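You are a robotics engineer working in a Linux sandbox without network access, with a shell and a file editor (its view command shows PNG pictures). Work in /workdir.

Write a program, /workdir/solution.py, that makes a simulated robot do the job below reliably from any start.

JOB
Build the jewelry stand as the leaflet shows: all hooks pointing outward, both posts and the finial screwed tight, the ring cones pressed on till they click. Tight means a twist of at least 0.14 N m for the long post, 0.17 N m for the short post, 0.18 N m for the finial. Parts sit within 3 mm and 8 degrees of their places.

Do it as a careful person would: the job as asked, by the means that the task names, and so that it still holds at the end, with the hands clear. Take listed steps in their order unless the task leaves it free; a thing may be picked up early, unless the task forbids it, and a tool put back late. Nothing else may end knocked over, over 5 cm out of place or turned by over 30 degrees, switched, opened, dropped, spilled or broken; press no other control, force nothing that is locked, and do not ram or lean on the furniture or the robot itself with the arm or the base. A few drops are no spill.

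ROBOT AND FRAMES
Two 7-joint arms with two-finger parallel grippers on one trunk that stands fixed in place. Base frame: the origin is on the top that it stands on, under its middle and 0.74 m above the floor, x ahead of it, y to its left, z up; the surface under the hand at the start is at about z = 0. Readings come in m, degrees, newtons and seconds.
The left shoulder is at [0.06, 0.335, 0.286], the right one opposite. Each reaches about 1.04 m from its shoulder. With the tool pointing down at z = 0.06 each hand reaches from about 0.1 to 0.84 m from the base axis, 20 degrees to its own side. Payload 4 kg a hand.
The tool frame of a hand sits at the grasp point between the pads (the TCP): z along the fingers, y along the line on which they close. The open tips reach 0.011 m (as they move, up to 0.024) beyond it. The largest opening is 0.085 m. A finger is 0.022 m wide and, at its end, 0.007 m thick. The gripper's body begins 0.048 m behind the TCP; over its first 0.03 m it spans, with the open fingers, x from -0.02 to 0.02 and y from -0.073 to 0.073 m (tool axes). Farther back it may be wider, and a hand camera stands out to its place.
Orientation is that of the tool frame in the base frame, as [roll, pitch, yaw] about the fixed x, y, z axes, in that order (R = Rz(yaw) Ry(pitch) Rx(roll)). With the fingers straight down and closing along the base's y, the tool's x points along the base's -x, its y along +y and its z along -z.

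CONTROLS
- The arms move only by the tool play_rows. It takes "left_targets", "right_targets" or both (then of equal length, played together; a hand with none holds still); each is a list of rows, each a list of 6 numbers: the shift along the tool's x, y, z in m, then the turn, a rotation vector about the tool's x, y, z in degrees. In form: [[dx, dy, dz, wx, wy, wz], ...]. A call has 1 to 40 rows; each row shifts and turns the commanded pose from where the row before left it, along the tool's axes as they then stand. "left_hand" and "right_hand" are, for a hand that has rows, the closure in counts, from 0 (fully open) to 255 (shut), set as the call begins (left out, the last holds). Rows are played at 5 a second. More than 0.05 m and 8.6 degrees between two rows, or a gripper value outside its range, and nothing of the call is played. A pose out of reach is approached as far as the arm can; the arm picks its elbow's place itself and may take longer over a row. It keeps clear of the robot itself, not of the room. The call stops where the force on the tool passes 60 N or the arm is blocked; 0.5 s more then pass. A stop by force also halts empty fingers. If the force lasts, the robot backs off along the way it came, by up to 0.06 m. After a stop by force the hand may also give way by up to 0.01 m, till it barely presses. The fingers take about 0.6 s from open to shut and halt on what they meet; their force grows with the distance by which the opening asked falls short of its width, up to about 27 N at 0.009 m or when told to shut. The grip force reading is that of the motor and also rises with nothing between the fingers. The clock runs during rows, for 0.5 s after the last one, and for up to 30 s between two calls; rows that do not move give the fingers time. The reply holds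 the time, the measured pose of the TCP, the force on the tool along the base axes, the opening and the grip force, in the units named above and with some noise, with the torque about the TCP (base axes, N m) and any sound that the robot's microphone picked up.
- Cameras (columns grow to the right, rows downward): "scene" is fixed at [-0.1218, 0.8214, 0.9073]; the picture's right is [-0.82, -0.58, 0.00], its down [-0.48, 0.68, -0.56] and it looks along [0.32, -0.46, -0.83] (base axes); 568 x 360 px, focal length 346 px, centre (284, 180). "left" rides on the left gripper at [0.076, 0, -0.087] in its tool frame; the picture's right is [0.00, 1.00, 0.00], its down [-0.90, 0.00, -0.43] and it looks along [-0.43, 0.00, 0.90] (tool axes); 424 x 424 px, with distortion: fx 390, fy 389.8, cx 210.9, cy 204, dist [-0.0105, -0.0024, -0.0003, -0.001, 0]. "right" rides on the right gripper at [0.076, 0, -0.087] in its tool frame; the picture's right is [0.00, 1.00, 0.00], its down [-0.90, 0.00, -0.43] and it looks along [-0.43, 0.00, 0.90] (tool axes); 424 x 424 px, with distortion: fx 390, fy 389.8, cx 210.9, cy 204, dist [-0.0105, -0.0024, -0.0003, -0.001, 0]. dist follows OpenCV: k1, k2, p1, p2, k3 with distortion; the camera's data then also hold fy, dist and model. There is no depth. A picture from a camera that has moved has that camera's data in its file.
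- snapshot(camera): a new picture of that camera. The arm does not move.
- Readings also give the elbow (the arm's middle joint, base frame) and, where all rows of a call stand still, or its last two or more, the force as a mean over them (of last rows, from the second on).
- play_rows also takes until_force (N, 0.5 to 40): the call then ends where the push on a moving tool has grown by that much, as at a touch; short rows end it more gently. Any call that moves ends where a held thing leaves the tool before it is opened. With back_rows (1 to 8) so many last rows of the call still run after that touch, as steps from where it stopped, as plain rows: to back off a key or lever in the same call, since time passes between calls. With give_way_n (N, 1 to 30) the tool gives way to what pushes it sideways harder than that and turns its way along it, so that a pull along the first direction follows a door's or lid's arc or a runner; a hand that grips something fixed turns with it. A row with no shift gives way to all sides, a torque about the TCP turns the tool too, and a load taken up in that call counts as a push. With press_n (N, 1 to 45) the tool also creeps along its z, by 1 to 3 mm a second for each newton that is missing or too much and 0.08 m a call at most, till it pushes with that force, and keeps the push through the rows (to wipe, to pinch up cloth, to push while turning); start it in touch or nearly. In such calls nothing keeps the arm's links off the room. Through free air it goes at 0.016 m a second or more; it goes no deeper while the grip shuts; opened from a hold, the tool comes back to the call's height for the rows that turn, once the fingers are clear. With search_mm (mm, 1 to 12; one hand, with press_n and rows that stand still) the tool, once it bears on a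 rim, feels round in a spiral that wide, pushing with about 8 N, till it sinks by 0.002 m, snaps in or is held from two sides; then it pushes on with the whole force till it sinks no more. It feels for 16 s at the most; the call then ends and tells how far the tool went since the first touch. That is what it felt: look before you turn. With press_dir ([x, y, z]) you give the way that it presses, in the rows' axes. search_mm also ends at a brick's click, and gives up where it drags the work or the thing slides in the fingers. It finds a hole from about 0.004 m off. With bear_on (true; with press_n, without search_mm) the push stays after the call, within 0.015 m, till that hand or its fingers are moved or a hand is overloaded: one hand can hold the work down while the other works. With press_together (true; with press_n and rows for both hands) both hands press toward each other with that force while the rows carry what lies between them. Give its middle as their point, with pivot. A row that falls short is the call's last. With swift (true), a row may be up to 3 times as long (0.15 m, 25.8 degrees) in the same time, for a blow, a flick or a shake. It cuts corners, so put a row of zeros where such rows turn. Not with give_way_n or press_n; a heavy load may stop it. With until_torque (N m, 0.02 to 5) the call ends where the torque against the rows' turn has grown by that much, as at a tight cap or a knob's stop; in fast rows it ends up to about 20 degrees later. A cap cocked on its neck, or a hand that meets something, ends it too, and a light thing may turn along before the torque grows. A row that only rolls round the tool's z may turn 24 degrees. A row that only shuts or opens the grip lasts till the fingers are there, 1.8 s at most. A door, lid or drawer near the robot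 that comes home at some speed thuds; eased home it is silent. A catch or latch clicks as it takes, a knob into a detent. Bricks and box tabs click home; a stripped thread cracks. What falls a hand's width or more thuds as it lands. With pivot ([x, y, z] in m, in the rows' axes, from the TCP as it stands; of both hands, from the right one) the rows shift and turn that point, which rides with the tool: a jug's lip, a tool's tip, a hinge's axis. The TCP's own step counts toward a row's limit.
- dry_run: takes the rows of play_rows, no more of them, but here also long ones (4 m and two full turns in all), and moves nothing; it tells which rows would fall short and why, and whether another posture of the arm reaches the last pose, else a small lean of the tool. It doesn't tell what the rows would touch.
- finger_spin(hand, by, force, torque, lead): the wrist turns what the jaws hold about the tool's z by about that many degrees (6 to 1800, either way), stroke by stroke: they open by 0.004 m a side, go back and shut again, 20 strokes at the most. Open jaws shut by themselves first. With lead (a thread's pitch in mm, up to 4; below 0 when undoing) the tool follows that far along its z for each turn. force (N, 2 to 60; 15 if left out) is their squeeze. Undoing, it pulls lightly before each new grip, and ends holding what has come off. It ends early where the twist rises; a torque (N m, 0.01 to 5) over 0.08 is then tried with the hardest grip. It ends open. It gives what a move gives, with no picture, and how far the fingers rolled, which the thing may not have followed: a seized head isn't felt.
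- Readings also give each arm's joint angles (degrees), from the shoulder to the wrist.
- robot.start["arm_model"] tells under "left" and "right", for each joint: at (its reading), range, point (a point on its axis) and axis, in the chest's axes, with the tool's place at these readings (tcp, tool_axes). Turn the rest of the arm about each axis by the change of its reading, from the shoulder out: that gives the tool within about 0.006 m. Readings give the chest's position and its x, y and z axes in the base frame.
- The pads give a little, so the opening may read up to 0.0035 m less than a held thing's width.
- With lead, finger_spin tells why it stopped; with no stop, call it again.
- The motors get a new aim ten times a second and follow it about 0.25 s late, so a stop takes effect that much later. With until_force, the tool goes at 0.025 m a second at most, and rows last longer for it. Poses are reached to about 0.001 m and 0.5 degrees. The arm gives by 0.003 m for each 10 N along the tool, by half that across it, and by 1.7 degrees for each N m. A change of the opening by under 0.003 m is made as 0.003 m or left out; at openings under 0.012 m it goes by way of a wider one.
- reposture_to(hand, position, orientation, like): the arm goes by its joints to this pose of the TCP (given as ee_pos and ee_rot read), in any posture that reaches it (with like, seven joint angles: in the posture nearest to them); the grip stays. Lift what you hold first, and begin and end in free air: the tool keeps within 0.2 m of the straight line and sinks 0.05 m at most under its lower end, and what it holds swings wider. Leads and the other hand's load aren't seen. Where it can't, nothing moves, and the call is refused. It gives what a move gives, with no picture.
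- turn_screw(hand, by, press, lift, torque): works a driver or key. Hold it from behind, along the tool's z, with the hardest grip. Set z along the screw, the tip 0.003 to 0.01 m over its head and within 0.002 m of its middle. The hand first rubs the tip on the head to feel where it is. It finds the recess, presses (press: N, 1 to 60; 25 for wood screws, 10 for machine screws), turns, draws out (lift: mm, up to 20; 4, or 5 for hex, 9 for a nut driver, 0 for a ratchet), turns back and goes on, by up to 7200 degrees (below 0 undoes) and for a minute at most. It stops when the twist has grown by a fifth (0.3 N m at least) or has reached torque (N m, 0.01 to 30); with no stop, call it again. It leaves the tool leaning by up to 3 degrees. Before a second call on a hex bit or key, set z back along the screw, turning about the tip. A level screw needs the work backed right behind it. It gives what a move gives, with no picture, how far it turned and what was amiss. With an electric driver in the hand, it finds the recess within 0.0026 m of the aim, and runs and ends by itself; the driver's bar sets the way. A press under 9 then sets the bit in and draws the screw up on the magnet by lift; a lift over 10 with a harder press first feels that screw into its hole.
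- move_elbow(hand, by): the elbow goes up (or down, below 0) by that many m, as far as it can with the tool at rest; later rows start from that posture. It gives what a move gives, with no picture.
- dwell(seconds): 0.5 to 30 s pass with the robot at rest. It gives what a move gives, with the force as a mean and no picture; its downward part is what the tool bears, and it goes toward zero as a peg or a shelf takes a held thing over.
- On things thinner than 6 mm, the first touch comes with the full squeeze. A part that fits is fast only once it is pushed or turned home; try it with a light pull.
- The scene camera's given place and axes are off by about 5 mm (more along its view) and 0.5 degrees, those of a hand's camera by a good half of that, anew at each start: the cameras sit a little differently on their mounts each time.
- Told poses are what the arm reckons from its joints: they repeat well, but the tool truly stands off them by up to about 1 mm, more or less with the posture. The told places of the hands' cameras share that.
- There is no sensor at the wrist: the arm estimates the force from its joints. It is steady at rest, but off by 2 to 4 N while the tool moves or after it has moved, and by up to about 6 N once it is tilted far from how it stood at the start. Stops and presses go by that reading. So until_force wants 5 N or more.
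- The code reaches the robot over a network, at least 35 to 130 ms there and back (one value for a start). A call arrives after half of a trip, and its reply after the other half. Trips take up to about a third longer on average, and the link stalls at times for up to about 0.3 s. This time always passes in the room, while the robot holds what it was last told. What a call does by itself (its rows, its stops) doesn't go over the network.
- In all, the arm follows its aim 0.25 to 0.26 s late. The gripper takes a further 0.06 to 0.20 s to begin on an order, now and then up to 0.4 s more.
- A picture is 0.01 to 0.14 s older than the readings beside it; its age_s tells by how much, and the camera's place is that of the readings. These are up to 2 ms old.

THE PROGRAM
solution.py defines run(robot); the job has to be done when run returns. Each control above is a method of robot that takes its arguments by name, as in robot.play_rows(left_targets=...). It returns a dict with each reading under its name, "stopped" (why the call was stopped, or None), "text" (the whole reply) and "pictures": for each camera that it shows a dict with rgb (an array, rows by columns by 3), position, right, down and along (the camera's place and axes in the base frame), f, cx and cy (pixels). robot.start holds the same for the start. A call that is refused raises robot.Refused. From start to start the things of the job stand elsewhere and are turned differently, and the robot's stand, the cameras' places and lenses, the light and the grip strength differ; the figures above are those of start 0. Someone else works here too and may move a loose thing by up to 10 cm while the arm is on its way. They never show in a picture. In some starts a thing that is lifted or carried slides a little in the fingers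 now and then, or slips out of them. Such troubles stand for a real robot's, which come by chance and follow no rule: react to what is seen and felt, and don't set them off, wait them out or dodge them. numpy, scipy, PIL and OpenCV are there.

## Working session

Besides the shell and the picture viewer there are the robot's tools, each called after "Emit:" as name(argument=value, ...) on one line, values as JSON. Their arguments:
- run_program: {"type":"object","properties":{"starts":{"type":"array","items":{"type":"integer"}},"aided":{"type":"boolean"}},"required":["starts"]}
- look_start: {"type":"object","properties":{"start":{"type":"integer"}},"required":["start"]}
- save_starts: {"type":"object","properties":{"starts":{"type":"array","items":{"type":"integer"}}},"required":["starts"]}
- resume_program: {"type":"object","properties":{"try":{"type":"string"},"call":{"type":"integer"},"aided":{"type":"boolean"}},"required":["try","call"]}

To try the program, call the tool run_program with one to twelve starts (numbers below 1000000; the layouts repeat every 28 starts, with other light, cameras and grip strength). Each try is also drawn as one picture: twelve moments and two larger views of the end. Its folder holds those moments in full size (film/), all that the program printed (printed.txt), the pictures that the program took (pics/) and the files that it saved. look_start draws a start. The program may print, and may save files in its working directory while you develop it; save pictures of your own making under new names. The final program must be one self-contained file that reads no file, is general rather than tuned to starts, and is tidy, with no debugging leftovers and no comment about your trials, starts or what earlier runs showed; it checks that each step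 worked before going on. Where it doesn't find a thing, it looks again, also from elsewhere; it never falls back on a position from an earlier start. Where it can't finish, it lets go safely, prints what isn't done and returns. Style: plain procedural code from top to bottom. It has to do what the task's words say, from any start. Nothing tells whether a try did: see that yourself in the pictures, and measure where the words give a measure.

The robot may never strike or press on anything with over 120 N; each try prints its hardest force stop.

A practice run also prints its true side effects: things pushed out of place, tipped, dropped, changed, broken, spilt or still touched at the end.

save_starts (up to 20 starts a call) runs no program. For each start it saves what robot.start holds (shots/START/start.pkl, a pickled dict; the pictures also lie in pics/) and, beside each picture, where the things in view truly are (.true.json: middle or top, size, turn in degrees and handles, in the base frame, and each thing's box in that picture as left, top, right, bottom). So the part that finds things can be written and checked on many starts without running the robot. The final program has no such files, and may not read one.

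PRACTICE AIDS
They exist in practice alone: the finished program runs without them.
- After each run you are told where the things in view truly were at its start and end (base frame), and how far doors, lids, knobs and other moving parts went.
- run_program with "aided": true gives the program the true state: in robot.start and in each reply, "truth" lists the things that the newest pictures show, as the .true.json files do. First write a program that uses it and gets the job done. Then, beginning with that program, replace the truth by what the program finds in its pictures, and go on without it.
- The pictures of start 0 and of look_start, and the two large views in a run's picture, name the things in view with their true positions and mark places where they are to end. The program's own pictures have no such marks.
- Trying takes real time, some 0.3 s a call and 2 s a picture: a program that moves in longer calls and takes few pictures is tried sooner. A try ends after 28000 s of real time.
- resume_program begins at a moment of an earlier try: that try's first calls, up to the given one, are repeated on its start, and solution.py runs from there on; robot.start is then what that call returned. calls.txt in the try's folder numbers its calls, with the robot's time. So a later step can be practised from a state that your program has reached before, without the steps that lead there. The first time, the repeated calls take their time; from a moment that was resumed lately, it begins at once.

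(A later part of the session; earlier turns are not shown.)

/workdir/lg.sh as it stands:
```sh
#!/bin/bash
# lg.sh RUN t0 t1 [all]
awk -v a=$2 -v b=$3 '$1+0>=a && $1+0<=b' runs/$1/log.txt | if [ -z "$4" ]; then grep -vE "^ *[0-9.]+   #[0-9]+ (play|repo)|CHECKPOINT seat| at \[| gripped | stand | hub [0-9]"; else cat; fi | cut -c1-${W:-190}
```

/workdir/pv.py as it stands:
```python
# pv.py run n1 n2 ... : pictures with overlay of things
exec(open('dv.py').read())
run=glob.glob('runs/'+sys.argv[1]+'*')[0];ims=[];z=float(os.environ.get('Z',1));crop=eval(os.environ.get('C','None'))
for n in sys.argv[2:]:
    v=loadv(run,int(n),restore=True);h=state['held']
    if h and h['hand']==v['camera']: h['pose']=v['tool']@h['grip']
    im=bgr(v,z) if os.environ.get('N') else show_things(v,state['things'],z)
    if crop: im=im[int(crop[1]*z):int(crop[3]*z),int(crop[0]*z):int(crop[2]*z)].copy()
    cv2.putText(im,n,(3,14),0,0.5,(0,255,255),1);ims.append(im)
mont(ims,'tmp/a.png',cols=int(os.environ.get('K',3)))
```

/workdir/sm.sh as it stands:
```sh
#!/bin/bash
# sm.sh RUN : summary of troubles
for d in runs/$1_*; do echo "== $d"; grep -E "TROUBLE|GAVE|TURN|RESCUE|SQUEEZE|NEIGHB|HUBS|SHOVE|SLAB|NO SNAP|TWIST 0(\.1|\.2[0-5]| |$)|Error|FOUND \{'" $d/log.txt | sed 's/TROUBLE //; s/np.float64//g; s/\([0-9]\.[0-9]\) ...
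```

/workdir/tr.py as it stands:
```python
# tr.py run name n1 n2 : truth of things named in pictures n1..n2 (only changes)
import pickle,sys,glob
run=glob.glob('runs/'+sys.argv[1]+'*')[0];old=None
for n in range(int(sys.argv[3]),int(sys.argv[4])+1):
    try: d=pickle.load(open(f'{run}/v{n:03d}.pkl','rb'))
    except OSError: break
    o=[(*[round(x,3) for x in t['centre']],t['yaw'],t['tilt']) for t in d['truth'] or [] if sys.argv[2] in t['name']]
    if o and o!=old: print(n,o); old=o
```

Emit:
run_program(starts=[64,65,66,67,68,69,70,71,72,73,74,77], aided=true)

```text
start 64: the program ran to its end; ended at 1907 s after 679 calls; force stops 0; side effects: none; picture: runs/032_start64/film.png
truly, at the start (base frame, m): marble slab middle [0.29, -0.25, 0.016], turned -90.0 degrees; earring dish middle [0.129, -0.09, 0.013], turned -11.0 degrees; six-way hub middle [0.576, -0.48, 0.013], turned -87.0 degrees; long hook middle [0.133, -0.675, 0.007], turned 175.0 degrees; long hook middle [0.247, -0.473, 0.009], turned 61.0 degrees; long hook middle [0.515, -0.695, 0.007], turned 24.0 degrees; long hook middle [0.45, -0.391, 0.007], turned 76.0 degrees; long hook middle [0.136, -0.501, 0.007], turned -73.0 degrees; four-way hub middle [0.461, -0.015, 0.013], turned -8.0 degrees; short hook middle [0.153, 0.209, 0.007], turned 104.0 degrees; short hook middle [0.188, 0.112, 0.007], turned 55.0 degrees; short hook middle [0.128, -0.002, 0.007], turned 51.0 degrees; ring cone middle [0.158, -0.384, 0.008], turned -152.0 degrees; ring cone middle [0.412, -0.558, 0.008], turned 36.0 degrees; ring cone middle [0.42, -0.643, 0.008], turned -178.0 degrees; long post middle [0.398, -0.292, 0.054], turned -106.0 degrees
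truly, at the end (base frame, m): marble slab middle [0.29, -0.25, 0.016], turned -90.0 degrees; earring dish middle [0.262, -0.142, 0.031], turned -98.0 degrees; two-sided mirror middle [0.337, -0.156, 0.063], turned -90.0 degrees; six-way hub middle [0.29, -0.25, 0.101], turned -31.0 degrees; long hook middle [0.292, -0.183, 0.106], turned 89.0 degrees; long hook middle [0.347, -0.284, 0.108], turned -31.0 degrees; long hook middle [0.232, -0.282, 0.108], turned -151.0 degrees; long hook middle [0.233, -0.216, 0.108], turned 149.0 degrees; long hook middle [0.289, -0.317, 0.106], turned -91.0 degrees; long hook middle [0.348, -0.218, 0.108], turned 29.0 degrees; four-way hub middle [0.291, -0.251, 0.167], turned -1.0 degrees; short hook middle [0.292, -0.195, 0.174], turned 89.0 degrees; short hook middle [0.235, -0.249, 0.174], turned 178.0 degrees; short hook middle [0.347, -0.252, 0.174], turned -1.0 degrees; short hook middle [0.29, -0.306, 0.174], turned -90.0 degrees; ring cone middle [0.33, -0.34, 0.047], turned 49.0 degrees
[] 1907 2750

start 65: the program ran to its end; ended at 0 s after 0 calls; force stops 0; side effects: none; picture: runs/032_start65/film.png
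truly, at the start (base frame, m): marble slab middle [0.29, -0.15, 0.016], turned -90.0 degrees; earring dish middle [0.193, 0.08, 0.013], turned -102.0 degrees; six-way hub middle [0.462, -0.349, 0.013], turned 40.0 degrees; long hook middle [0.34, -0.601, 0.009], turned -103.0 degrees; long hook middle [0.421, -0.469, 0.007], turned 25.0 degrees; long hook middle [0.255, -0.459, 0.007], turned 93.0 degrees; long hook middle [0.229, -0.341, 0.007], turned 112.0 degrees; long hook middle [0.179, -0.651, 0.007], turned 87.0 degrees; long hook middle [0.064, -0.458, 0.007], turned 76.0 degrees; four-way hub middle [0.449, 0.092, 0.013], turned 98.0 degrees; ring cone middle [0.098, -0.539, 0.008], turned -76.0 degrees; ring cone middle [0.395, -0.541, 0.008], turned 137.0 degrees; ring cone middle [0.501, -0.553, 0.008], turned -95.0 degrees; long post middle [0.393, -0.19, 0.054], turned -106.0 degrees; short post middle [0.083, 0.007, 0.013], turned -95.0 degrees; finial middle [0.461, -0.146, 0.014], turned -80.0 degrees
truly, at the end (base frame, m): marble slab middle [0.29, -0.15, 0.016], turned -90.0 degrees; earring dish middle [0.193, 0.08, 0.013], turned -102.0 degrees; six-way hub middle [0.462, -0.349, 0.013], turned 40.0 degrees; long hook middle [0.34, -0.601, 0.009], turned -103.0 degrees; long hook middle [0.421, -0.469, 0.007], turned 25.0 degrees; long hook middle [0.255, -0.459, 0.007], turned 93.0 degrees; long hook middle [0.229, -0.341, 0.007], turned 112.0 degrees; long hook middle [0.179, -0.651, 0.007], turned 87.0 degrees; long hook middle [0.064, -0.458, 0.007], turned 76.0 degrees; four-way hub middle [0.449, 0.092, 0.013], turned 98.0 degrees; ring cone middle [0.098, -0.539, 0.008], turned -76.0 degrees; ring cone middle [0.395, -0.541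, 0.008], turned 137.0 degrees; ring cone middle [0.501, -0.553, 0.008], turned -95.0 degrees; long post middle [0.393, -0.19, 0.054], turned -106.0 degrees; short post middle [0.083, 0.007, 0.013], turned -95.0 degrees; finial middle [0.461, -0.146, 0.014], turned -80.0 degrees
['CRASH'] 0 0

start 66: the program ran to its end; ended at 2132 s after 809 calls; force stops 0; side effects: none; picture: runs/032_start66/film.png
truly, at the start (base frame, m): marble slab middle [0.24, 0.0, 0.016], turned -90.0 degrees; earring dish middle [0.536, 0.275, 0.013], turned -109.0 degrees; two-sided mirror middle [0.216, 0.224, 0.041], turned -81.0 degrees; six-way hub middle [0.416, -0.305, 0.013], turned -85.0 degrees; long hook middle [0.454, 0.114, 0.007], turned 75.0 degrees; long hook middle [0.304, -0.335, 0.007], turned -84.0 degrees; long hook middle [0.116, -0.109, 0.007], turned -8.0 degrees; long hook middle [0.24, -0.502, 0.007], turned -105.0 degrees; long hook middle [0.182, -0.391, 0.007], turned 121.0 degrees; four-way hub middle [0.415, 0.215, 0.013], turned -90.0 degrees; short hook middle [-0.007, 0.237, 0.007], turned -45.0 degrees; short hook middle [0.358, 0.133, 0.007], turned -67.0 degrees; short hook middle [0.123, 0.169, 0.007], turned -160.0 degrees; short hook middle [0.21, 0.535, 0.007], turned -17.0 degrees; ring cone middle [0.4, -0.015, 0.008], turned -47.0 degrees; ring cone middle [0.39, -0.19, 0.008], turned 131.0 degrees
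truly, at the end (base frame, m): marble slab middle [0.24, 0.0, 0.016], turned -90.0 degrees; earring dish middle [0.212, 0.108, 0.031], turned -138.0 degrees; two-sided mirror middle [0.286, 0.1, 0.059], turned -90.0 degrees; six-way hub middle [0.24, 0.0, 0.101], turned -28.0 degrees; long hook middle [0.298, -0.031, 0.108], turned -28.0 degrees; long hook middle [0.238, 0.066, 0.108], turned 92.0 degrees; long hook middle [0.181, 0.031, 0.108], turned 152.0 degrees; long hook middle [0.296, 0.035, 0.108], turned 32.0 degrees; long hook middle [0.183, -0.036, 0.106], turned -148.0 degrees; long hook middle [0.241, -0.066, 0.108], turned -90.0 degrees; four-way hub middle [0.24, 0.0, 0.167], turned -88.0 degrees; short hook middle [0.185, -0.002, 0.174], turned -178.0 degrees; short hook middle [0.242, -0.056, 0.174], turned -87.0 degrees; short hook middle [0.238, 0.056, 0.174], turned 93.0 degrees; short hook middle [0.296, 0.002, 0.174], turned 2.0 degrees; ring cone middle [0.2, -0.09, 0.047], turned -41.0 degrees
[] 2132 3018

start 67: the program ran to its end; ended at 1793 s after 681 calls; force stops 0; side effects: none; picture: runs/032_start67/film.png
truly, at the start (base frame, m): marble slab middle [0.31, -0.055, 0.016], turned -90.0 degrees; earring dish middle [0.147, 0.089, 0.013], turned 34.0 degrees; six-way hub middle [0.457, -0.293, 0.013], turned -93.0 degrees; long hook middle [0.126, -0.188, 0.007], turned -55.0 degrees; long hook middle [0.508, -0.519, 0.007], turned 175.0 degrees; long hook middle [0.193, -0.164, 0.007], turned 100.0 degrees; long hook middle [0.487, -0.198, 0.007], turned 177.0 degrees; long hook middle [0.504, -0.406, 0.007], turned 89.0 degrees; long hook middle [0.325, -0.589, 0.007], turned 44.0 degrees; four-way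 hub middle [0.464, -0.026, 0.013], turned -174.0 degrees; short hook middle [0.351, 0.313, 0.007], turned 15.0 degrees; short hook middle [0.366, 0.445, 0.007], turned 14.0 degrees; short hook middle [0.433, 0.312, 0.007], turned -121.0 degrees; short hook middle [0.568, 0.169, 0.007], turned 132.0 degrees; ring cone middle [0.488, -0.119, 0.008], turned -123.0 degrees; ring cone middle [0.372, -0.297, 0.008], turned 88.0 degrees
truly, at the end (base frame, m): marble slab middle [0.31, -0.055, 0.016], turned -90.0 degrees; earring dish middle [0.282, 0.053, 0.031], turned -18.0 degrees; two-sided mirror middle [0.356, 0.045, 0.059], turned -90.0 degrees; six-way hub middle [0.31, -0.055, 0.101], turned -31.0 degrees; long hook middle [0.255, -0.019, 0.108], turned 144.0 degrees; long hook middle [0.365, -0.09, 0.108], turned -34.0 degrees; long hook middle [0.307, -0.12, 0.108], turned -94.0 degrees; long hook middle [0.253, -0.088, 0.108], turned -146.0 degrees; long hook middle [0.367, -0.023, 0.108], turned 29.0 degrees; long hook middle [0.312, 0.011, 0.108], turned 88.0 degrees; four-way hub middle [0.309, -0.054, 0.167], turned 179.0 degrees; short hook middle [0.365, -0.056, 0.174], turned -2.0 degrees; short hook middle [0.31, 0.002, 0.174], turned 90.0 degrees; short hook middle [0.308, -0.11, 0.174], turned -92.0 degrees; short hook middle [0.254, -0.053, 0.174], turned 179.0 degrees; ring cone middle [0.27, -0.145, 0.047], turned -92.0 degrees
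[] 1794 2510

start 68: the program ran to its end; ended at 1931 s after 693 calls; force stops 0; side effects: none; picture: runs/032_start68/film.png
truly, at the start (base frame, m): marble slab middle [0.29, 0.35, 0.016], turned -90.0 degrees; earring dish middle [0.172, 0.479, 0.013], turned 76.0 degrees; two-sided mirror middle [0.3, 0.571, 0.041], turned -123.0 degrees; six-way hub middle [0.452, 0.518, 0.013], turned 92.0 degrees; long hook middle [0.503, 0.007, 0.007], turned 152.0 degrees; long hook middle [0.237, -0.009, 0.007], turned -131.0 degrees; long hook middle [0.399, 0.105, 0.007], turned -17.0 degrees; long hook middle [0.154, 0.387, 0.007], turned -155.0 degrees; long hook middle [0.078, -0.009, 0.007], turned 91.0 degrees; long hook middle [0.453, -0.072, 0.007], turned -1.0 degrees; four-way hub middle [0.114, 0.682, 0.013], turned -129.0 degrees; short hook middle [0.416, 0.76, 0.007], turned 127.0 degrees; short hook middle [0.349, 0.768, 0.007], turned 83.0 degrees; ring cone middle [0.407, 0.267, 0.008], turned -113.0 degrees; ring cone middle [0.079, 0.181, 0.008], turned -114.0 degrees; ring cone middle [0.224, 0.075, 0.008], turned -120.0 degrees
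truly, at the end (base frame, m): marble slab middle [0.29, 0.351, 0.016], turned -90.0 degrees; earring dish middle [0.263, 0.459, 0.031], turned 45.0 degrees; two-sided mirror middle [0.336, 0.451, 0.059], turned -90.0 degrees; six-way hub middle [0.29, 0.351, 0.101], turned 90.0 degrees; long hook middle [0.29, 0.285, 0.108], turned -90.0 degrees; long hook middle [0.233, 0.318, 0.108], turned -150.0 degrees; long hook middle [0.348, 0.384, 0.106], turned 30.0 degrees; long hook middle [0.347, 0.318, 0.108], turned -30.0 degrees; long hook middle [0.29, 0.417, 0.108], turned 90.0 degrees; long hook middle [0.233, 0.384, 0.108], turned 150.0 degrees; four-way hub middle [0.29, 0.351, 0.167], turned 179.0 degrees; short hook middle [0.289, 0.295, 0.174], turned -92.0 degrees; short hook middle [0.292, 0.406, 0.174], turned 88.0 degrees; short hook middle [0.235, 0.352, 0.174], turned 179.0 degrees; short hook middle [0.346, 0.35, 0.174], turned -1.0 degrees; ring cone middle [0.33, 0.261, 0.047], turned -9.0 degrees
[] 1931 2863

start 69: the program ran to its end; ended at 1878 s after 681 calls; force stops 0; side effects: none; picture: runs/032_start69/film.png
truly, at the start (base frame, m): marble slab middle [0.382, 0.254, 0.016], turned -135.0 degrees; earring dish middle [0.359, 0.456, 0.013], turned 11.0 degrees; two-sided mirror middle [0.601, 0.359, 0.041], turned -140.0 degrees; six-way hub middle [0.351, 0.004, 0.013], turned -138.0 degrees; long hook middle [0.526, 0.134, 0.007], turned -75.0 degrees; long hook middle [0.183, 0.086, 0.007], turned 7.0 degrees; long hook middle [0.037, 0.157, 0.009], turned 150.0 degrees; long hook middle [0.121, -0.083, 0.007], turned 50.0 degrees; long hook middle [0.226, -0.196, 0.007], turned -35.0 degrees; long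 hook middle [0.274, -0.058, 0.007], turned -113.0 degrees; four-way hub middle [0.661, 0.273, 0.013], turned -46.0 degrees; short hook middle [0.719, 0.449, 0.007], turned -46.0 degrees; short hook middle [0.531, 0.584, 0.007], turned -165.0 degrees; short hook middle [0.457, 0.474, 0.007], turned -52.0 degrees; short hook middle [0.64, 0.49, 0.007], turned 79.0 degrees; ring cone middle [0.449, 0.172, 0.008], turned 180.0 degrees
truly, at the end (base frame, m): marble slab middle [0.382, 0.255, 0.016], turned -135.0 degrees; earring dish middle [0.438, 0.351, 0.031], turned -27.0 degrees; two-sided mirror middle [0.484, 0.293, 0.059], turned -135.0 degrees; six-way hub middle [0.382, 0.254, 0.101], turned -134.0 degrees; long hook middle [0.364, 0.318, 0.108], turned 106.0 degrees; long hook middle [0.428, 0.302, 0.106], turned 46.0 degrees; long hook middle [0.336, 0.206, 0.108], turned -134.0 degrees; long hook middle [0.318, 0.27, 0.108], turned 167.0 degrees; long hook middle [0.447, 0.237, 0.106], turned -14.0 degrees; long hook middle [0.4, 0.191, 0.108], turned -73.0 degrees; four-way hub middle [0.382, 0.254, 0.167], turned -44.0 degrees; short hook middle [0.343, 0.214, 0.174], turned -133.0 degrees; short hook middle [0.422, 0.215, 0.174], turned -44.0 degrees; short hook middle [0.342, 0.293, 0.174], turned 136.0 degrees; short hook middle [0.421, 0.294, 0.174], turned 44.0 degrees; ring cone middle [0.29, 0.219, 0.047], turned -85.0 degrees
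[] 1878 2703

start 70: the program ran to its end; ended at 1841 s after 661 calls; force stops 0; side effects: none; picture: runs/032_start70/film.png
truly, at the start (base frame, m): marble slab middle [0.304, -0.148, 0.016], turned -89.0 degrees; earring dish middle [0.101, -0.107, 0.013], turned -95.0 degrees; two-sided mirror middle [0.34, 0.059, 0.041], turned -85.0 degrees; six-way hub middle [0.463, -0.356, 0.013], turned -93.0 degrees; long hook middle [0.446, -0.507, 0.007], turned 173.0 degrees; long hook middle [0.024, -0.192, 0.007], turned 40.0 degrees; long hook middle [0.237, -0.511, 0.009], turned -102.0 degrees; long hook middle [0.401, -0.587, 0.007], turned 68.0 degrees; long hook middle [0.156, -0.433, 0.007], turned 90.0 degrees; four-way hub middle [0.362, 0.222, 0.013], turned -93.0 degrees; short hook middle [0.485, 0.152, 0.007], turned -143.0 degrees; ring cone middle [0.37, -0.366, 0.008], turned 56.0 degrees; ring cone middle [0.246, -0.589, 0.008], turned -34.0 degrees; ring cone middle [0.452, -0.438, 0.008], turned 173.0 degrees; long post middle [0.425, -0.274, 0.054], turned -89.0 degrees; short post middle [0.468, -0.055, 0.013], turned -112.0 degrees
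truly, at the end (base frame, m): marble slab middle [0.304, -0.148, 0.016], turned -89.0 degrees; earring dish middle [0.275, -0.04, 0.031], turned -66.0 degrees; six-way hub middle [0.304, -0.148, 0.101], turned -27.0 degrees; long hook middle [0.246, -0.117, 0.108], turned 149.0 degrees; long hook middle [0.248, -0.184, 0.106], turned -148.0 degrees; four-way hub middle [0.304, -0.148, 0.167], turned -180.0 degrees; short hook middle [0.248, -0.148, 0.174], turned 180.0 degrees; ring cone middle [0.305, -0.273, 0.047], turned 81.0 degrees; ring cone middle [0.345, -0.238, 0.047], turned 58.0 degrees; ring cone middle [0.265, -0.238, 0.047], turned 108.0 degrees; long post middle [0.304, -0.148, 0.072], turned -56.0 degrees; short post middle [0.304, -0.148, 0.153], turned -141.0 degrees; finial middle [0.304, -0.148, 0.199], turned -165.0 degrees
[] 1841 2524

start 71: the program ran to its end; ended at 2145 s after 824 calls; force stops 0; side effects: none; picture: runs/032_start71/film.png
truly, at the start (base frame, m): marble slab middle [0.289, 0.26, 0.016], turned -90.0 degrees; earring dish middle [0.562, 0.584, 0.013], turned -79.0 degrees; two-sided mirror middle [0.315, 0.466, 0.041], turned -90.0 degrees; six-way hub middle [0.449, 0.021, 0.013], turned -170.0 degrees; long hook middle [0.239, 0.004, 0.007], turned 169.0 degrees; long hook middle [0.134, -0.081, 0.007], turned -22.0 degrees; long hook middle [0.5, -0.176, 0.007], turned -36.0 degrees; long hook middle [0.133, 0.063, 0.007], turned 71.0 degrees; long hook middle [0.228, -0.059, 0.007], turned 173.0 degrees; long hook middle [0.575, -0.012, 0.007], turned -3.0 degrees; four-way hub middle [0.451, 0.337, 0.013], turned -50.0 degrees; short hook middle [0.472, 0.661, 0.007], turned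 -170.0 degrees; short hook middle [0.35, 0.71, 0.007], turned 119.0 degrees; short hook middle [0.426, 0.586, 0.007], turned 71.0 degrees; ring cone middle [0.386, -0.072, 0.008], turned 24.0 degrees; ring cone middle [0.129, -0.042, 0.008], turned -116.0 degrees
truly, at the end (base frame, m): marble slab middle [0.289, 0.259, 0.016], turned -90.0 degrees; earring dish middle [0.263, 0.367, 0.031], turned -88.0 degrees; two-sided mirror middle [0.336, 0.359, 0.059], turned -90.0 degrees; six-way hub middle [0.289, 0.259, 0.101], turned -151.0 degrees; long hook middle [0.29, 0.324, 0.108], turned 90.0 degrees; long hook middle [0.289, 0.193, 0.108], turned -90.0 degrees; long hook middle [0.232, 0.226, 0.108], turned -151.0 degrees; long hook middle [0.347, 0.225, 0.106], turned -31.0 degrees; long hook middle [0.232, 0.292, 0.108], turned 151.0 degrees; four-way hub middle [0.289, 0.259, 0.167], turned -89.0 degrees; short hook middle [0.29, 0.203, 0.174], turned -89.0 degrees; short hook middle [0.345, 0.259, 0.174], turned -2.0 degrees; short hook middle [0.146, 0.567, 0.007], turned 151.0 degrees; short hook middle [0.233, 0.259, 0.174], turned -179.0 degrees; ring cone middle [0.249, 0.17, 0.047], turned 31.0 degrees; ring cone middle [0.329, 0.169, 0.047], turned 98.0 degrees
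['short hook'] 2145 2825

start 72: the program ran to its end; ended at 2299 s after 852 calls; force stops 0; side effects: none; picture: runs/032_start72/film.png
truly, at the start (base frame, m): marble slab middle [0.29, -0.05, 0.016], turned -90.0 degrees; earring dish middle [0.507, -0.047, 0.013], turned -170.0 degrees; six-way hub middle [0.526, -0.377, 0.013], turned 91.0 degrees; long hook middle [0.269, -0.248, 0.007], turned 89.0 degrees; long hook middle [0.283, -0.528, 0.007], turned 180.0 degrees; long hook middle [0.474, -0.15, 0.007], turned -92.0 degrees; long hook middle [0.095, -0.426, 0.007], turned -96.0 degrees; long hook middle [0.228, -0.599, 0.007], turned -136.0 degrees; long hook middle [0.435, -0.539, 0.007], turned -32.0 degrees; four-way hub middle [0.489, 0.193, 0.013], turned -95.0 degrees; short hook middle [0.207, 0.358, 0.007], turned -138.0 degrees; short hook middle [0.385, 0.205, 0.007], turned -114.0 degrees; short hook middle [0.483, 0.07, 0.007], turned -106.0 degrees; ring cone middle [0.183, -0.276, 0.008], turned -126.0 degrees; ring cone middle [0.405, -0.256, 0.008], turned -149.0 degrees; ring cone middle [0.383, -0.353, 0.008], turned -93.0 degrees
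truly, at the end (base frame, m): marble slab middle [0.29, -0.05, 0.016], turned -90.0 degrees; earring dish middle [0.262, 0.059, 0.031], turned -179.0 degrees; two-sided mirror middle [0.336, 0.051, 0.059], turned -90.0 degrees; six-way hub middle [0.29, -0.049, 0.101], turned 151.0 degrees; long hook middle [0.232, -0.083, 0.106], turned -149.0 degrees; long hook middle [0.29, 0.017, 0.108], turned 90.0 degrees; long hook middle [0.348, -0.015, 0.106], turned 31.0 degrees; long hook middle [0.231, -0.017, 0.106], turned 151.0 degrees; long hook middle [0.348, -0.082, 0.106], turned -29.0 degrees; long hook middle [0.29, -0.116, 0.106], turned -89.0 degrees; four-way hub middle [0.291, -0.05, 0.167], turned -179.0 degrees; short hook middle [0.235, -0.051, 0.174], turned -180.0 degrees; short hook middle [0.292, -0.105, 0.174], turned -88.0 degrees; short hook middle [0.289, 0.006, 0.174], turned 93.0 degrees; short hook middle [0.346, -0.048, 0.174], turned 1.0 degrees; ring cone middle [0.33, -0.14, 0.047], turned 123.0 degrees
[] 2299 3179

start 73: the program ran to its end; ended at 2104 s after 778 calls; force stops 0; side effects: none; picture: runs/032_start73/film.png
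truly, at the start (base frame, m): marble slab middle [0.29, 0.35, 0.016], turned -90.0 degrees; earring dish middle [0.386, 0.789, 0.013], turned -92.0 degrees; two-sided mirror middle [0.273, 0.555, 0.041], turned -81.0 degrees; six-way hub middle [0.422, 0.077, 0.013], turned -69.0 degrees; long hook middle [0.489, 0.308, 0.007], turned -79.0 degrees; long hook middle [0.15, 0.4, 0.007], turned 79.0 degrees; long hook middle [0.264, 0.083, 0.007], turned 125.0 degrees; long hook middle [0.106, 0.038, 0.007], turned -107.0 degrees; long hook middle [0.518, -0.08, 0.007], turned -79.0 degrees; four-way hub middle [0.485, 0.624, 0.013], turned 94.0 degrees; short hook middle [0.353, 0.637, 0.007], turned 120.0 degrees; short hook middle [0.087, 0.605, 0.007], turned 154.0 degrees; short hook middle [0.328, 0.718, 0.007], turned -76.0 degrees; ring cone middle [0.19, 0.09, 0.008], turned -11.0 degrees; ring cone middle [0.159, 0.238, 0.008], turned -154.0 degrees; ring cone middle [0.224, -0.028, 0.008], turned 137.0 degrees
truly, at the end (base frame, m): marble slab middle [0.29, 0.35, 0.016], turned -90.0 degrees; earring dish middle [0.262, 0.458, 0.031], turned -144.0 degrees; two-sided mirror middle [0.336, 0.45, 0.059], turned -90.0 degrees; six-way hub middle [0.29, 0.35, 0.101], turned -30.0 degrees; long hook middle [0.29, 0.283, 0.106], turned -90.0 degrees; long hook middle [0.347, 0.383, 0.108], turned 32.0 degrees; long hook middle [0.29, 0.416, 0.108], turned 92.0 degrees; long hook middle [0.348, 0.316, 0.106], turned -30.0 degrees; long hook middle [0.233, 0.383, 0.108], turned 150.0 degrees; long hook middle [0.232, 0.318, 0.108], turned -152.0 degrees; four-way hub middle [0.29, 0.35, 0.167], turned 88.0 degrees; short hook middle [0.292, 0.406, 0.174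], turned 88.0 degrees; short hook middle [0.346, 0.349, 0.174], turned -1.0 degrees; short hook middle [0.289, 0.294, 0.174], turned -92.0 degrees; short hook middle [0.234, 0.352, 0.174], turned 178.0 degrees; ring cone middle [0.33, 0.26, 0.047], turned 127.0 degrees
[] 2104 3114

start 74: the program ran to its end; ended at 1975 s after 749 calls; force stops 0; side effects: none; picture: runs/032_start74/film.png
truly, at the start (base frame, m): marble slab middle [0.311, -0.243, 0.016], turned -88.0 degrees; earring dish middle [0.123, 0.077, 0.013], turned 95.0 degrees; six-way hub middle [0.497, -0.524, 0.013], turned -69.0 degrees; long hook middle [0.071, -0.664, 0.007], turned -81.0 degrees; long hook middle [0.175, -0.65, 0.007], turned 65.0 degrees; long hook middle [0.235, -0.733, 0.009], turned -22.0 degrees; long hook middle [0.169, -0.37, 0.007], turned -97.0 degrees; long hook middle [0.202, -0.478, 0.007], turned 138.0 degrees; long hook middle [0.404, -0.671, 0.007], turned -77.0 degrees; four-way hub middle [0.468, -0.049, 0.013], turned -176.0 degrees; short hook middle [0.091, -0.058, 0.007], turned 132.0 degrees; short hook middle [0.195, 0.038, 0.007], turned -83.0 degrees; short hook middle [0.497, 0.17, 0.007], turned -134.0 degrees; ring cone middle [0.431, -0.154, 0.008], turned 100.0 degrees; ring cone middle [0.366, -0.77, 0.008], turned -134.0 degrees; ring cone middle [0.394, -0.54, 0.008], turned -12.0 degrees
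truly, at the end (base frame, m): marble slab middle [0.311, -0.243, 0.016], turned -88.0 degrees; earring dish middle [0.279, -0.136, 0.031], turned 47.0 degrees; two-sided mirror middle [0.353, -0.141, 0.059], turned -88.0 degrees; six-way hub middle [0.311, -0.243, 0.101], turned -30.0 degrees; long hook middle [0.253, -0.276, 0.108], turned -151.0 degrees; long hook middle [0.254, -0.21, 0.108], turned 149.0 degrees; long hook middle [0.31, -0.309, 0.108], turned -90.0 degrees; four-way hub middle [0.31, -0.243, 0.167], turned -179.0 degrees; short hook middle [0.366, -0.242, 0.174], turned 2.0 degrees; short hook middle [0.312, -0.299, 0.174], turned -88.0 degrees; short hook middle [0.255, -0.244, 0.174], turned -179.0 degrees; short hook middle [0.31, -0.187, 0.174], turned 91.0 degrees; ring cone middle [0.274, -0.334, 0.047], turned 140.0 degrees; ring cone middle [0.354, -0.331, 0.047], turned 65.0 degrees; ring cone middle [0.315, -0.368, 0.047], turned -75.0 degrees; long post middle [0.311, -0.243, 0.072], turned -118.0 degrees
[] 1975 2874

start 77: the program ran to its end; ended at 1888 s after 712 calls; force stops 0; side effects: none; picture: runs/032_start77/film.png
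truly, at the start (base frame, m): marble slab middle [0.214, -0.065, 0.016], turned 94.0 degrees; six-way hub middle [0.55, -0.439, 0.013], turned -108.0 degrees; long hook middle [0.203, -0.463, 0.007], turned -6.0 degrees; long hook middle [0.295, -0.56, 0.007], turned 97.0 degrees; long hook middle [0.243, -0.653, 0.007], turned 172.0 degrees; long hook middle [0.406, -0.476, 0.007], turned 120.0 degrees; long hook middle [0.165, -0.311, 0.007], turned -157.0 degrees; four-way hub middle [0.448, -0.071, 0.013], turned -49.0 degrees; short hook middle [0.478, 0.181, 0.007], turned 52.0 degrees; ring cone middle [0.425, -0.377, 0.008], turned 141.0 degrees; ring cone middle [0.521, -0.55, 0.008], turned 45.0 degrees; ring cone middle [0.104, -0.474, 0.008], turned 152.0 degrees; long post middle [0.457, -0.249, 0.054], turned -83.0 degrees; short post middle [0.46, 0.073, 0.013], turned -40.0 degrees; finial middle [0.364, -0.182, 0.014], turned -73.0 degrees; leaflet middle [0.663, -0.124, 0.133], turned -89.0 degrees
truly, at the end (base frame, m): marble slab middle [0.214, -0.065, 0.016], turned 94.0 degrees; earring dish middle [0.249, -0.171, 0.031], turned 89.0 degrees; two-sided mirror middle [0.175, -0.168, 0.059], turned -87.0 degrees; six-way hub middle [0.214, -0.065, 0.101], turned -27.0 degrees; long hook middle [0.273, -0.095, 0.108], turned -27.0 degrees; long hook middle [0.269, -0.03, 0.108], turned 32.0 degrees; long hook middle [0.155, -0.035, 0.108], turned 153.0 degrees; long hook middle [0.158, -0.101, 0.108], turned -148.0 degrees; long hook middle [0.217, -0.132, 0.106], turned -87.0 degrees; long hook middle [0.21, 0.002, 0.106], turned 93.0 degrees; four-way hub middle [0.214, -0.066, 0.167], turned 92.0 degrees; short hook middle [0.216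, -0.122, 0.174], turned -89.0 degrees; short hook middle [0.158, -0.067, 0.174], turned -179.0 degrees; short hook middle [0.27, -0.064, 0.174], turned 1.0 degrees; short hook middle [0.212, -0.01, 0.174], turned 91.0 degrees; ring cone middle [0.249, 0.027, 0.047], turned -162.0 degrees
[] 1888 2616
```

```bash
cd /workdir; tail -12 runs/032_start65/log.txt | cut -c1-200; W=700 ./sm.sh 032; ./lg.sh 032_start64 60 140 all | grep -A32 "PLAN mirror" | cut -c1-200; python tr.py 032_start64 "two-sided mirror" 1 200 | awk '{k=$2 $3 $4; if(k!=p)print; p=k}'
```

```text
    hull = ConvexHull(points)
  File "scipy/spatial/_qhull.pyx", line 2492, in scipy.spatial._qhull.ConvexHull.__init__
  File "scipy/spatial/_qhull.pyx", line 356, in scipy.spatial._qhull._Qhull.__init__
scipy.spatial._qhull.QhullError: QH6214 qhull input error: not enough points(2) to construct initial simplex (need 3)

While executing:  | qhull i Qt
Options selected for Qhull 2020.2.r 2020/08/31:
  run-id 827481226  incidence  Qtriangulate  _pre-merge  _zero-centrum
  _maxoutside  0


    0.0 CHECKPOINT end 0
== runs/032_start64
90 RESCUE long hook [ 0.1 -0.2  0.007 ] 656.4 5.5 | 267 stand does not look as expected | 270 SLAB [ 0.0  0.0 -0.    ] [0.0 0.2] | 707 stand does not look as expected | 712 SLAB [ 0.0  0.0 -0.0] [0.0 0.3] | 988 long hook slipped out of fingers | 1082 long hook does not look as expected | 1099 long hook slipped out of fingers | 1592 TURN 9.1 | 1689 finial slipped out of fingers | 1902 HUBS [(0.7), (0.4)] | 

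== runs/032_start65
scipy.spatial._qhull.QhullError: QH6214 qhull input error: not enough points(2) to constru | 

== runs/032_start66
92 RESCUE finial [0.1 0.0 0.0] inf 355.2 | 1267 TURN -2.9 | 1516 left arm finds no clear way | 1859 TURN 6.8 | 2126 HUBS [(-0.1), (0.4)] | 

== runs/032_start67
960 left arm finds no clear way | 1012 TURN 1.6 | 1514 TURN 6.6 | 1787 HUBS [(0.8), (0.1)] | 

== runs/032_start68
78 FOUND {'mirror': 0} | 155 a mirror was missing | 287 right arm finds no clear way | 321 cone does not look as expected | 1061 long hook does not look as expected | 1066 there was no way to fit a long hook | 1066 SQUEEZE long hook 260.9 | 1106 there was no way to fit a long hook | 1167 TURN -3.2 | 1616 short hook lies otherwise than expected | 1651 TURN 3.4 | 1926 HUBS [(-0.6), (0.3)] | 

== runs/032_start69
1057 TURN 3.2 | 1499 there was no way to fit a short hook | 1569 TURN 4.9 | 1872 HUBS [(-0.1), (-0.2)] | 

== runs/032_start70
70 RESCUE finial [ 0.4 -0.1  0.0] 359.7 15.2 | 176 dish was not gripped well | 179 dish is not where it was | 385 there is no room to grip cone | 1046 TURN 1.7 | 1541 TURN 7.725 | 1835 HUBS [(-0.5), (0.6)] | 

== runs/032_start71
222 cone does not look as expected | 995 there was no way to fit a long hook | 1093 TURN -4.5 | 1550 short hook is not where it was | 2131 GAVE UP no way was found to fit short hook | 

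== runs/032_start72
302 there is no room to grip cone | 471 cone slipped out of fingers | 623 long post sits badly in fingers | 1010 long hook slipped out of fingers | 1065 long hook lies otherwise than expected | 1082 long hook does not look as expected | 1168 there was no way to fit a long hook | 1168 SQUEEZE long hook 526.931 | 1207 there was no way to fit a long hook | 1274 TURN 1.6 | 1678 right arm finds no clear way | 1820 short hook is not where it was | 1880 short hook does not look as expected | 1908 short hook sits badly in fingers | 1984 TURN 8.7 | 2032 finial slipped out of fingers | 2288 HUBS [(0.4), (-0.8)] | 

== runs/032_start73
66 RESCUE long hook [0.1 0.3 0.007 ] 494.991 182.7 | 364 cone slipped out of fingers | 805 long hook slipped out of fingers | 942 there was no way to fit a long hook | 942 SQUEEZE long hook 701.8 | 995 there was no way to fit a long hook | 1085 TURN 5.8 | 1421 short hook slipped out of fingers | 1583 there was no way to fit a short hook | 1616 short hook slipped out of fingers | 1672 short hook lies otherwise than expected | 1692 short hook sits badly in fingers | 1752 TURN 6.7 | 1817 finial slipped out of fingers | 1820 there was no way to fit a finial | 2100 HUBS [(-0.5), (-2.1)] | 

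== runs/032_start74
120 RESCUE short post [ 0.1 -0.2  0.0] 508.1 123.421 | 320 cone is not where it was | 938 long hook slipped out of fingers | 948 RESCUE long hook [ 0.1 -0.3  0.007 ] 1227.2 149.1 | 984 long hook slipped out of fingers | 1150 long hook was not gripped well | 1163 long hook lies otherwise than expected | 1226 TURN 10.0 | 1697 TURN 8.1 | 1970 HUBS [(-1.1), (-0.1)] | 

== runs/032_start77
1025 TURN 3.4 | 1453 there was no way to fit a short hook | 1521 short hook is not where it was | 1602 TURN 7.1 | 1881 HUBS [(-0.1), (1.2)] | 

1 [(0.346, -0.03, 0.041, -94.0, 0)]
24 [(0.336, -0.151, 0.097, -90.0, 0)]
25 [(0.335, -0.144, 0.107, -90.0, 5)]
26 [(0.336, -0.157, 0.065, -89.0, 11)]
29 [(0.337, -0.157, 0.065, -89.0, 11)]
47 [(0.337, -0.157, 0.064, -90.0, 11)]
77 [(0.337, -0.156, 0.064, -90.0, 10)]
93 [(0.337, -0.156, 0.063, -90.0, 9)]
```

```bash
cd /workdir && grep -A42 "PLAN mirror" runs/032_start64/log.txt | cut -c1-200; Z=1.5 python pv.py 032_start64 24 25 26; cat src/b_shapes.py | sed -n 1,130p
```

```text
  148.5 PLAN mirror [('r', [1], 0, 12, [0.35, -0.03]), ('r', [1], 0, 25, [0.34, -0.15])]
  152.2   #64 repost r  [0.2761, -0.3116, 0.128] F [2.4, 0.1, 0.0] w 0.024 1.0 
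  155.0   #65 repost r  [0.3459, -0.0285, 0.1368] F [0.5, 0.8, -0.6] w 0.024 2.0 
  156.2   #66 play_r r {'hand': 0} [0.3462, -0.0288, 0.1383] F [0.7, 1.5, -1.2] w 0.0852  
  156.2   #67 picture 23 right
  156.2 spot mirror 0.9728 1.0 [ 0.346  -0.0298 -0.    ]
  159.8   #68 play_r r {'hand': 201} [0.3452, -0.0298, 0.1067] F [0.3, 1.9, -0.3] w 0.0184  
  162.0   #69 play_r r {'uforce': 10} [0.3465, -0.0302, 0.0779] F [1.9, 1.9, 0.1] w 0.0184  
  163.2   #70 play_r r {'hand': 255} [0.3463, -0.0302, 0.0786] F [1.5, 2.6, -1.1] w 0.008  
  163.2 gripped 0.008 0.008 [-0.0004  0.0002 -0.0008]
  165.0   #71 play_r r  [0.3465, -0.0297, 0.1383] F [0.6, 2.6, -3.5] w 0.008  
  165.0 CHECKPOINT mirror 71
  166.8   #72 repost r  [0.3362, -0.1494, 0.1567] F [1.9, 1.7, -1.0] w 0.008 2.0 
  166.8   #73 picture 24 right
  166.8 stand 0.8561 [-0.     -0.001   0.0002] 0.1273
  166.8 grip mirror 0.6985 [-0.0051 -0.      0.009 ] 4.76
  166.8 CHECKPOINT seat 73
  170.1   #74 play_r r  [0.336, -0.1475, 0.1338] F [-0.4, 1.1, -2.1] w 0.008  
  171.4   #75 play_r r {'uforce': 8} [0.3369, -0.1468, 0.1317] F [1.2, 0.4, -1.1] w 0.008  ['stopped in row 4 (right hand): FORCE; ']
  171.4 at [0.0009 0.0004 0.0257]
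  171.4 at [0.0009 0.0004 0.0257]
  171.4 at [0.0009 0.0004 0.0257]
  188.6   #76 play_r r {'press_n': 8, 'search_mm': 3} [0.337, -0.1486, 0.1289] F [1.5, 2.1, 6.1] w 0.008  ['the right tool went since the first touch: [0.0004, -0.0012, -0.0028]']
  188.6 at [ 0.0012 -0.0011  0.0229]
  188.6 at [ 0.0012 -0.0011  0.0229]
  190.0   #77 play_r r  [0.3359, -0.1481, 0.1635] F [1.0, 2.3, -3.1] w 0.008  
  190.0   #78 picture 25 right
  190.0 stand 0.8286 [-0.0004 -0.     -0.    ] -0.0072
  190.0 grip mirror 0.9379 [ 0.0042 -0.0001  0.0099] 0.3841
  190.0 CHECKPOINT seat 78
  193.6   #79 play_r r  [0.3352, -0.1523, 0.1438] F [1.3, 1.4, -0.9] w 0.008  
  195.0   #80 play_r r {'uforce': 8} [0.3349, -0.1521, 0.1328] F [2.2, 2.4, -2.1] w 0.008  
  197.1   #81 play_r r {'uforce': 7} [0.3365, -0.1525, 0.1286] F [1.0, 2.9, -1.0] w 0.008  ['stopped in row 8 (right hand): FORCE; ']
  197.1 at [ 0.0012 -0.0002  0.0131]
  197.1 at [ 0.0012 -0.0002  0.0131]
  197.1 at [ 0.0012 -0.0002  0.0131]
  214.1   #82 play_r r {'press_n': 8, 'search_mm': 5} [0.3341, -0.1577, 0.1243] F [2.3, -2.3, 6.0] w 0.008  ['the right tool went since the first touch: [-0.0026, -0.0052, -0.0044]']
  214.1 at [-0.0008 -0.0054  0.0088]
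  214.1 at [-0.0008 -0.0054  0.0088]
  231.0   #83 play_r r {'press_n': 8, 'search_mm': 5} [0.3363, -0.1632, 0.1167] F [2.3, 2.1, -0.6] w 0.008  ['the right tool went since the first touch: [0.0022, -0.0056, -0.0076]', 'stopped in row 10
  231.0 at [-0.     -0.0098  0.0013]
  231.0 at [-0.     -0.0098  0.0013]
  232.0   #84 play_r r {'hand': 201} [0.3363, -0.1632, 0.1166] F [2.1, 1.9, -0.7] w 0.0184  


# ---------------------------------------------------------------- shapes, as lists of convex solids given in millimetres

def block(x0, x1, y0, y1, z0, z1):
    return np.array([[x, y, z] for x in (x0, x1) for y in (y0, y1) for z in (z0, z1)]) / 1000


def lathe(*profile, at=(0, 0), sides=20):
    """A round solid from pairs of height and radius."""
    angles = np.arange(sides) * 2 * np.pi / sides
    return np.array([[at[0] + r * np.cos(a), at[1] + r * np.sin(a), z] for z, r in profile for a in angles]) / 1000


def wire(start, end, radius):
    run, rise = end[0] - start[0], end[1] - start[1]
    along = shift(start[0] / 1000, 0, start[1] / 1000) @ turn("y", heading([rise, run]))
    return apply(along, lathe((0, radius), (np.hypot(run, rise), radius), sides=8))


def hook(bend):
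    body = np.vstack([block(-7, 7, -6, 6, 1, 17), block(-6, 6, -7, 7, 1, 17), block(-6, 6, -6, 6, 0, 18)])
    knob = lathe((19.2, 0.9), (20.6, 2.05), (23.6, 2.05), (25, 0.9), at=(bend + 6.8, 0), sides=8)
    path = [(7, 9.65), (bend - 2.4, 6.3), (bend + 1.3, 8.6), (bend + 6.8, 22.1)]
    return [body, block(-3.3, 3.3, -3.3, 3.3, -11.7, 0), *[wire(start, end, 1.25) for start, end in zip(path, path[1:])], knob]


HOOK_BLOCK = block(-6.7, 6.7, -6.7, 6.7, 0.3, 17.7)


def hub(ways):
    arm = [block(12, 33, -2.8, 2.8, 2.5, 8.7), block(32.65, 47.35, -7.35, 7.35, 0, 13)]
    return [lathe((0, 13), (26, 13))] + [apply(turn("z", 360 * i / ways), solid) for i in range(ways) for solid in arm]


def post(length):
    return [lathe((0, 12.5), (length, 12.5)), lathe((length, 3.88), (length + 38, 3.88))]


def mirror():
    rim = [np.vstack([apply(turn("y", a), block(29.5, 32, -4, 4, 0, 0)) for a in (angle, angle + 15)]) + [0, 0, 0.05]
           for angle in range(0, 360, 15)]
    return rim + [block(-17, 17, -3, 3, 14, 20)]


SLAB_TOP = 0.018
PEGS = [(125, 0), (90, 40), (90, -40)]
RING, SLOT = (-108, -28), (-100, 46)
SHAPE = {
    "slab": [block(-150, 150, -70, 70, 0, 17.5)],
    "mirror": mirror(),
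    "dish": [lathe((0, 21.6), (8, 24.4), (26, 27.3), sides=32)],
    "cone": [lathe((0, 12), (15.5, 12), (54, 3.8), (57.6, 2.5))],
    "long post": post(70),
    "short post": post(40),
    "finial": [lathe((0, 13.3), (16, 13.3)), lathe((16, 9.9), (19.8, 6)), lathe((19.8, 6), (25.8, 9.9), (30.2, 8.3), (38.3, 1.7))],
    "six-way hub": hub(6),
    "four-way hub": hub(4),
    "long hook": hook(50),
    "short hook": hook(30),
}
FITTINGS = [lathe((18, 3.7), (30, 3.7)), lathe((18, 27), (24, 27), at=RING, sides=32),
            block(SLOT[0] - 20.5, SLOT[0] + 20.5, SLOT[1] - 7, SLOT[1] + 7, 18, 32),
            *[lathe((18, 2.75), (25, 2.75), at=peg, sides=12) for peg in PEGS]]
LEAFLET = [np.array([[x, y, z] for x, z in ((0, 0), (152, 260), (162, 260), (192, 0)) for y in (-216, 216)]) / 1000]
COUNT = dict.fromkeys(SHAPE, 1) | {"cone": 3, "long hook": 6, "short hook": 4}
COLOUR = dict.fromkeys(SHAPE, "metal") | {"slab": "marble", "dish": "teal", "cone": "pink"}
MIDDLE = {kind: SHAPE[kind][0].mean(0) for kind in SHAPE} | {"mirror": np.array([0, 0, 0.05])}
HOOKS = ("long hook", "short hook")
ROUND = ("dish", "cone", "long post", "short post", "finial")
PERIOD = dict.fromkeys(SHAPE, 360) | {"slab": 180, "mirror": 180, "six-way hub": 60, "four-way hub": 90}
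LEAST_AREA = dict.fromkeys(SHAPE, 250) | {"slab": 15000, "dish": 700, "six-way hub": 1000, "four-way hub": 800, "long hook": 130, "short hook": 130}


def resting(kind, attitude=np.eye(4)):
    """The pose in which a part with this attitude lies on the table, with its main body over the origin."""
    solids = [apply(attitude, solid) for solid in SHAPE[kind]]
    middle = apply(attitude, MIDDLE[kind])
    return shift(-middle[0], -middle[1], -np.vstack(solids)[:, 2].min()) @ attitude


RESTS = {kind: [resting(kind)] for kind in SHAPE}
for name, tilt in (("cone", 101), ("long post", 90), ("short post", 90), ("finial", 90)):
    RESTS[name].append(resting(name, turn("y", tilt)))
for name, tilt, upside_down in (("long hook", 20, 173.6), ("short hook", 32, 170.7)):
    RESTS[name] = [resting(name, attitude) for attitude in (turn("x", 90), turn("x", -90), turn("y", tilt), turn("y", -90), turn("y", upside_down))]
RESTS["mirror"] = [np.eye(4), resting("mirror", turn("x", 90))]


def placed(solids, pose):
    return [apply(pose, solid) for solid in solids]


def skin(solids, spacing):
    """Points all over the surface of some solids."""
    points = []
    for solid in solids:
        for a, b, c in solid[ConvexHull(solid, qhull_options="QJ").simplices]:
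            steps = np.linspace(0, 1, int(max(np.linalg.norm([b - a, c - a, c - b], axis=1)) / spacing) + 2)
            u, v = np.meshgrid(steps, steps)
            inside = u + v < 1.0001
            points.append(a + np.outer(u[inside], b - a) + np.outer(v[inside], c - a))
    points = np.vstack(points)
    return points[np.unique(np.round(points / spacing), axis=0, return_index=True)[1]]


SKIN = {kind: skin(SHAPE[kind], 0.003) for kind in SHAPE if kind != "slab"}
SKIN["slab"] = np.vstack([skin(SHAPE["slab"], 0.008), skin(FITTINGS, 0.004)])


def tip_reach(width):
    """How far the finger tips reach beyond the TCP at an opening."""
    return np.sqrt(0.0575 ** 2 - (width / 2 - 0.0056) ** 2) - 0.0337


def pads(width):
    half, tip = 500 * width + 0.1, 1000 * tip_reach(width)
    edge = [(5.75 + 5.3 * np.cos(a), tip - 5.3 + 5.3 * np.sin(a)) for a in np.radians([0, 22, 45, 68, 90])] + [(11.05, tip - 37)]
    return [np.array([[sx * x, sy * y, z] for x, z in edge for sx in (1, -1) for y in (half, half + 6.45)]) / 1000 for sy in (1, -1)]


def finger_links(width):
    half, tip = 500 * width, 1000 * tip_reach(width)
    return [solid * [1, side, 1] for side in (1, -1)
            for solid in (block(-8, 8, half + 5, half + 13, tip - 40, tip - 7), block(-14, 14, half + 2, half + 29, tip - 70, tip - 38))]


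HAND_BODY = [block(-20, 20, -74, 74, -105, -48), block(-38, 38, -38, 38, -140, -85), block(20, 100, -18, 18, -125, -86),
             block(-57, -20, -25, 25, -128, -86), block(-46, 81, -46, 46, -178, -136), block(-46, 46, -46, 46, -350, -178)]
```

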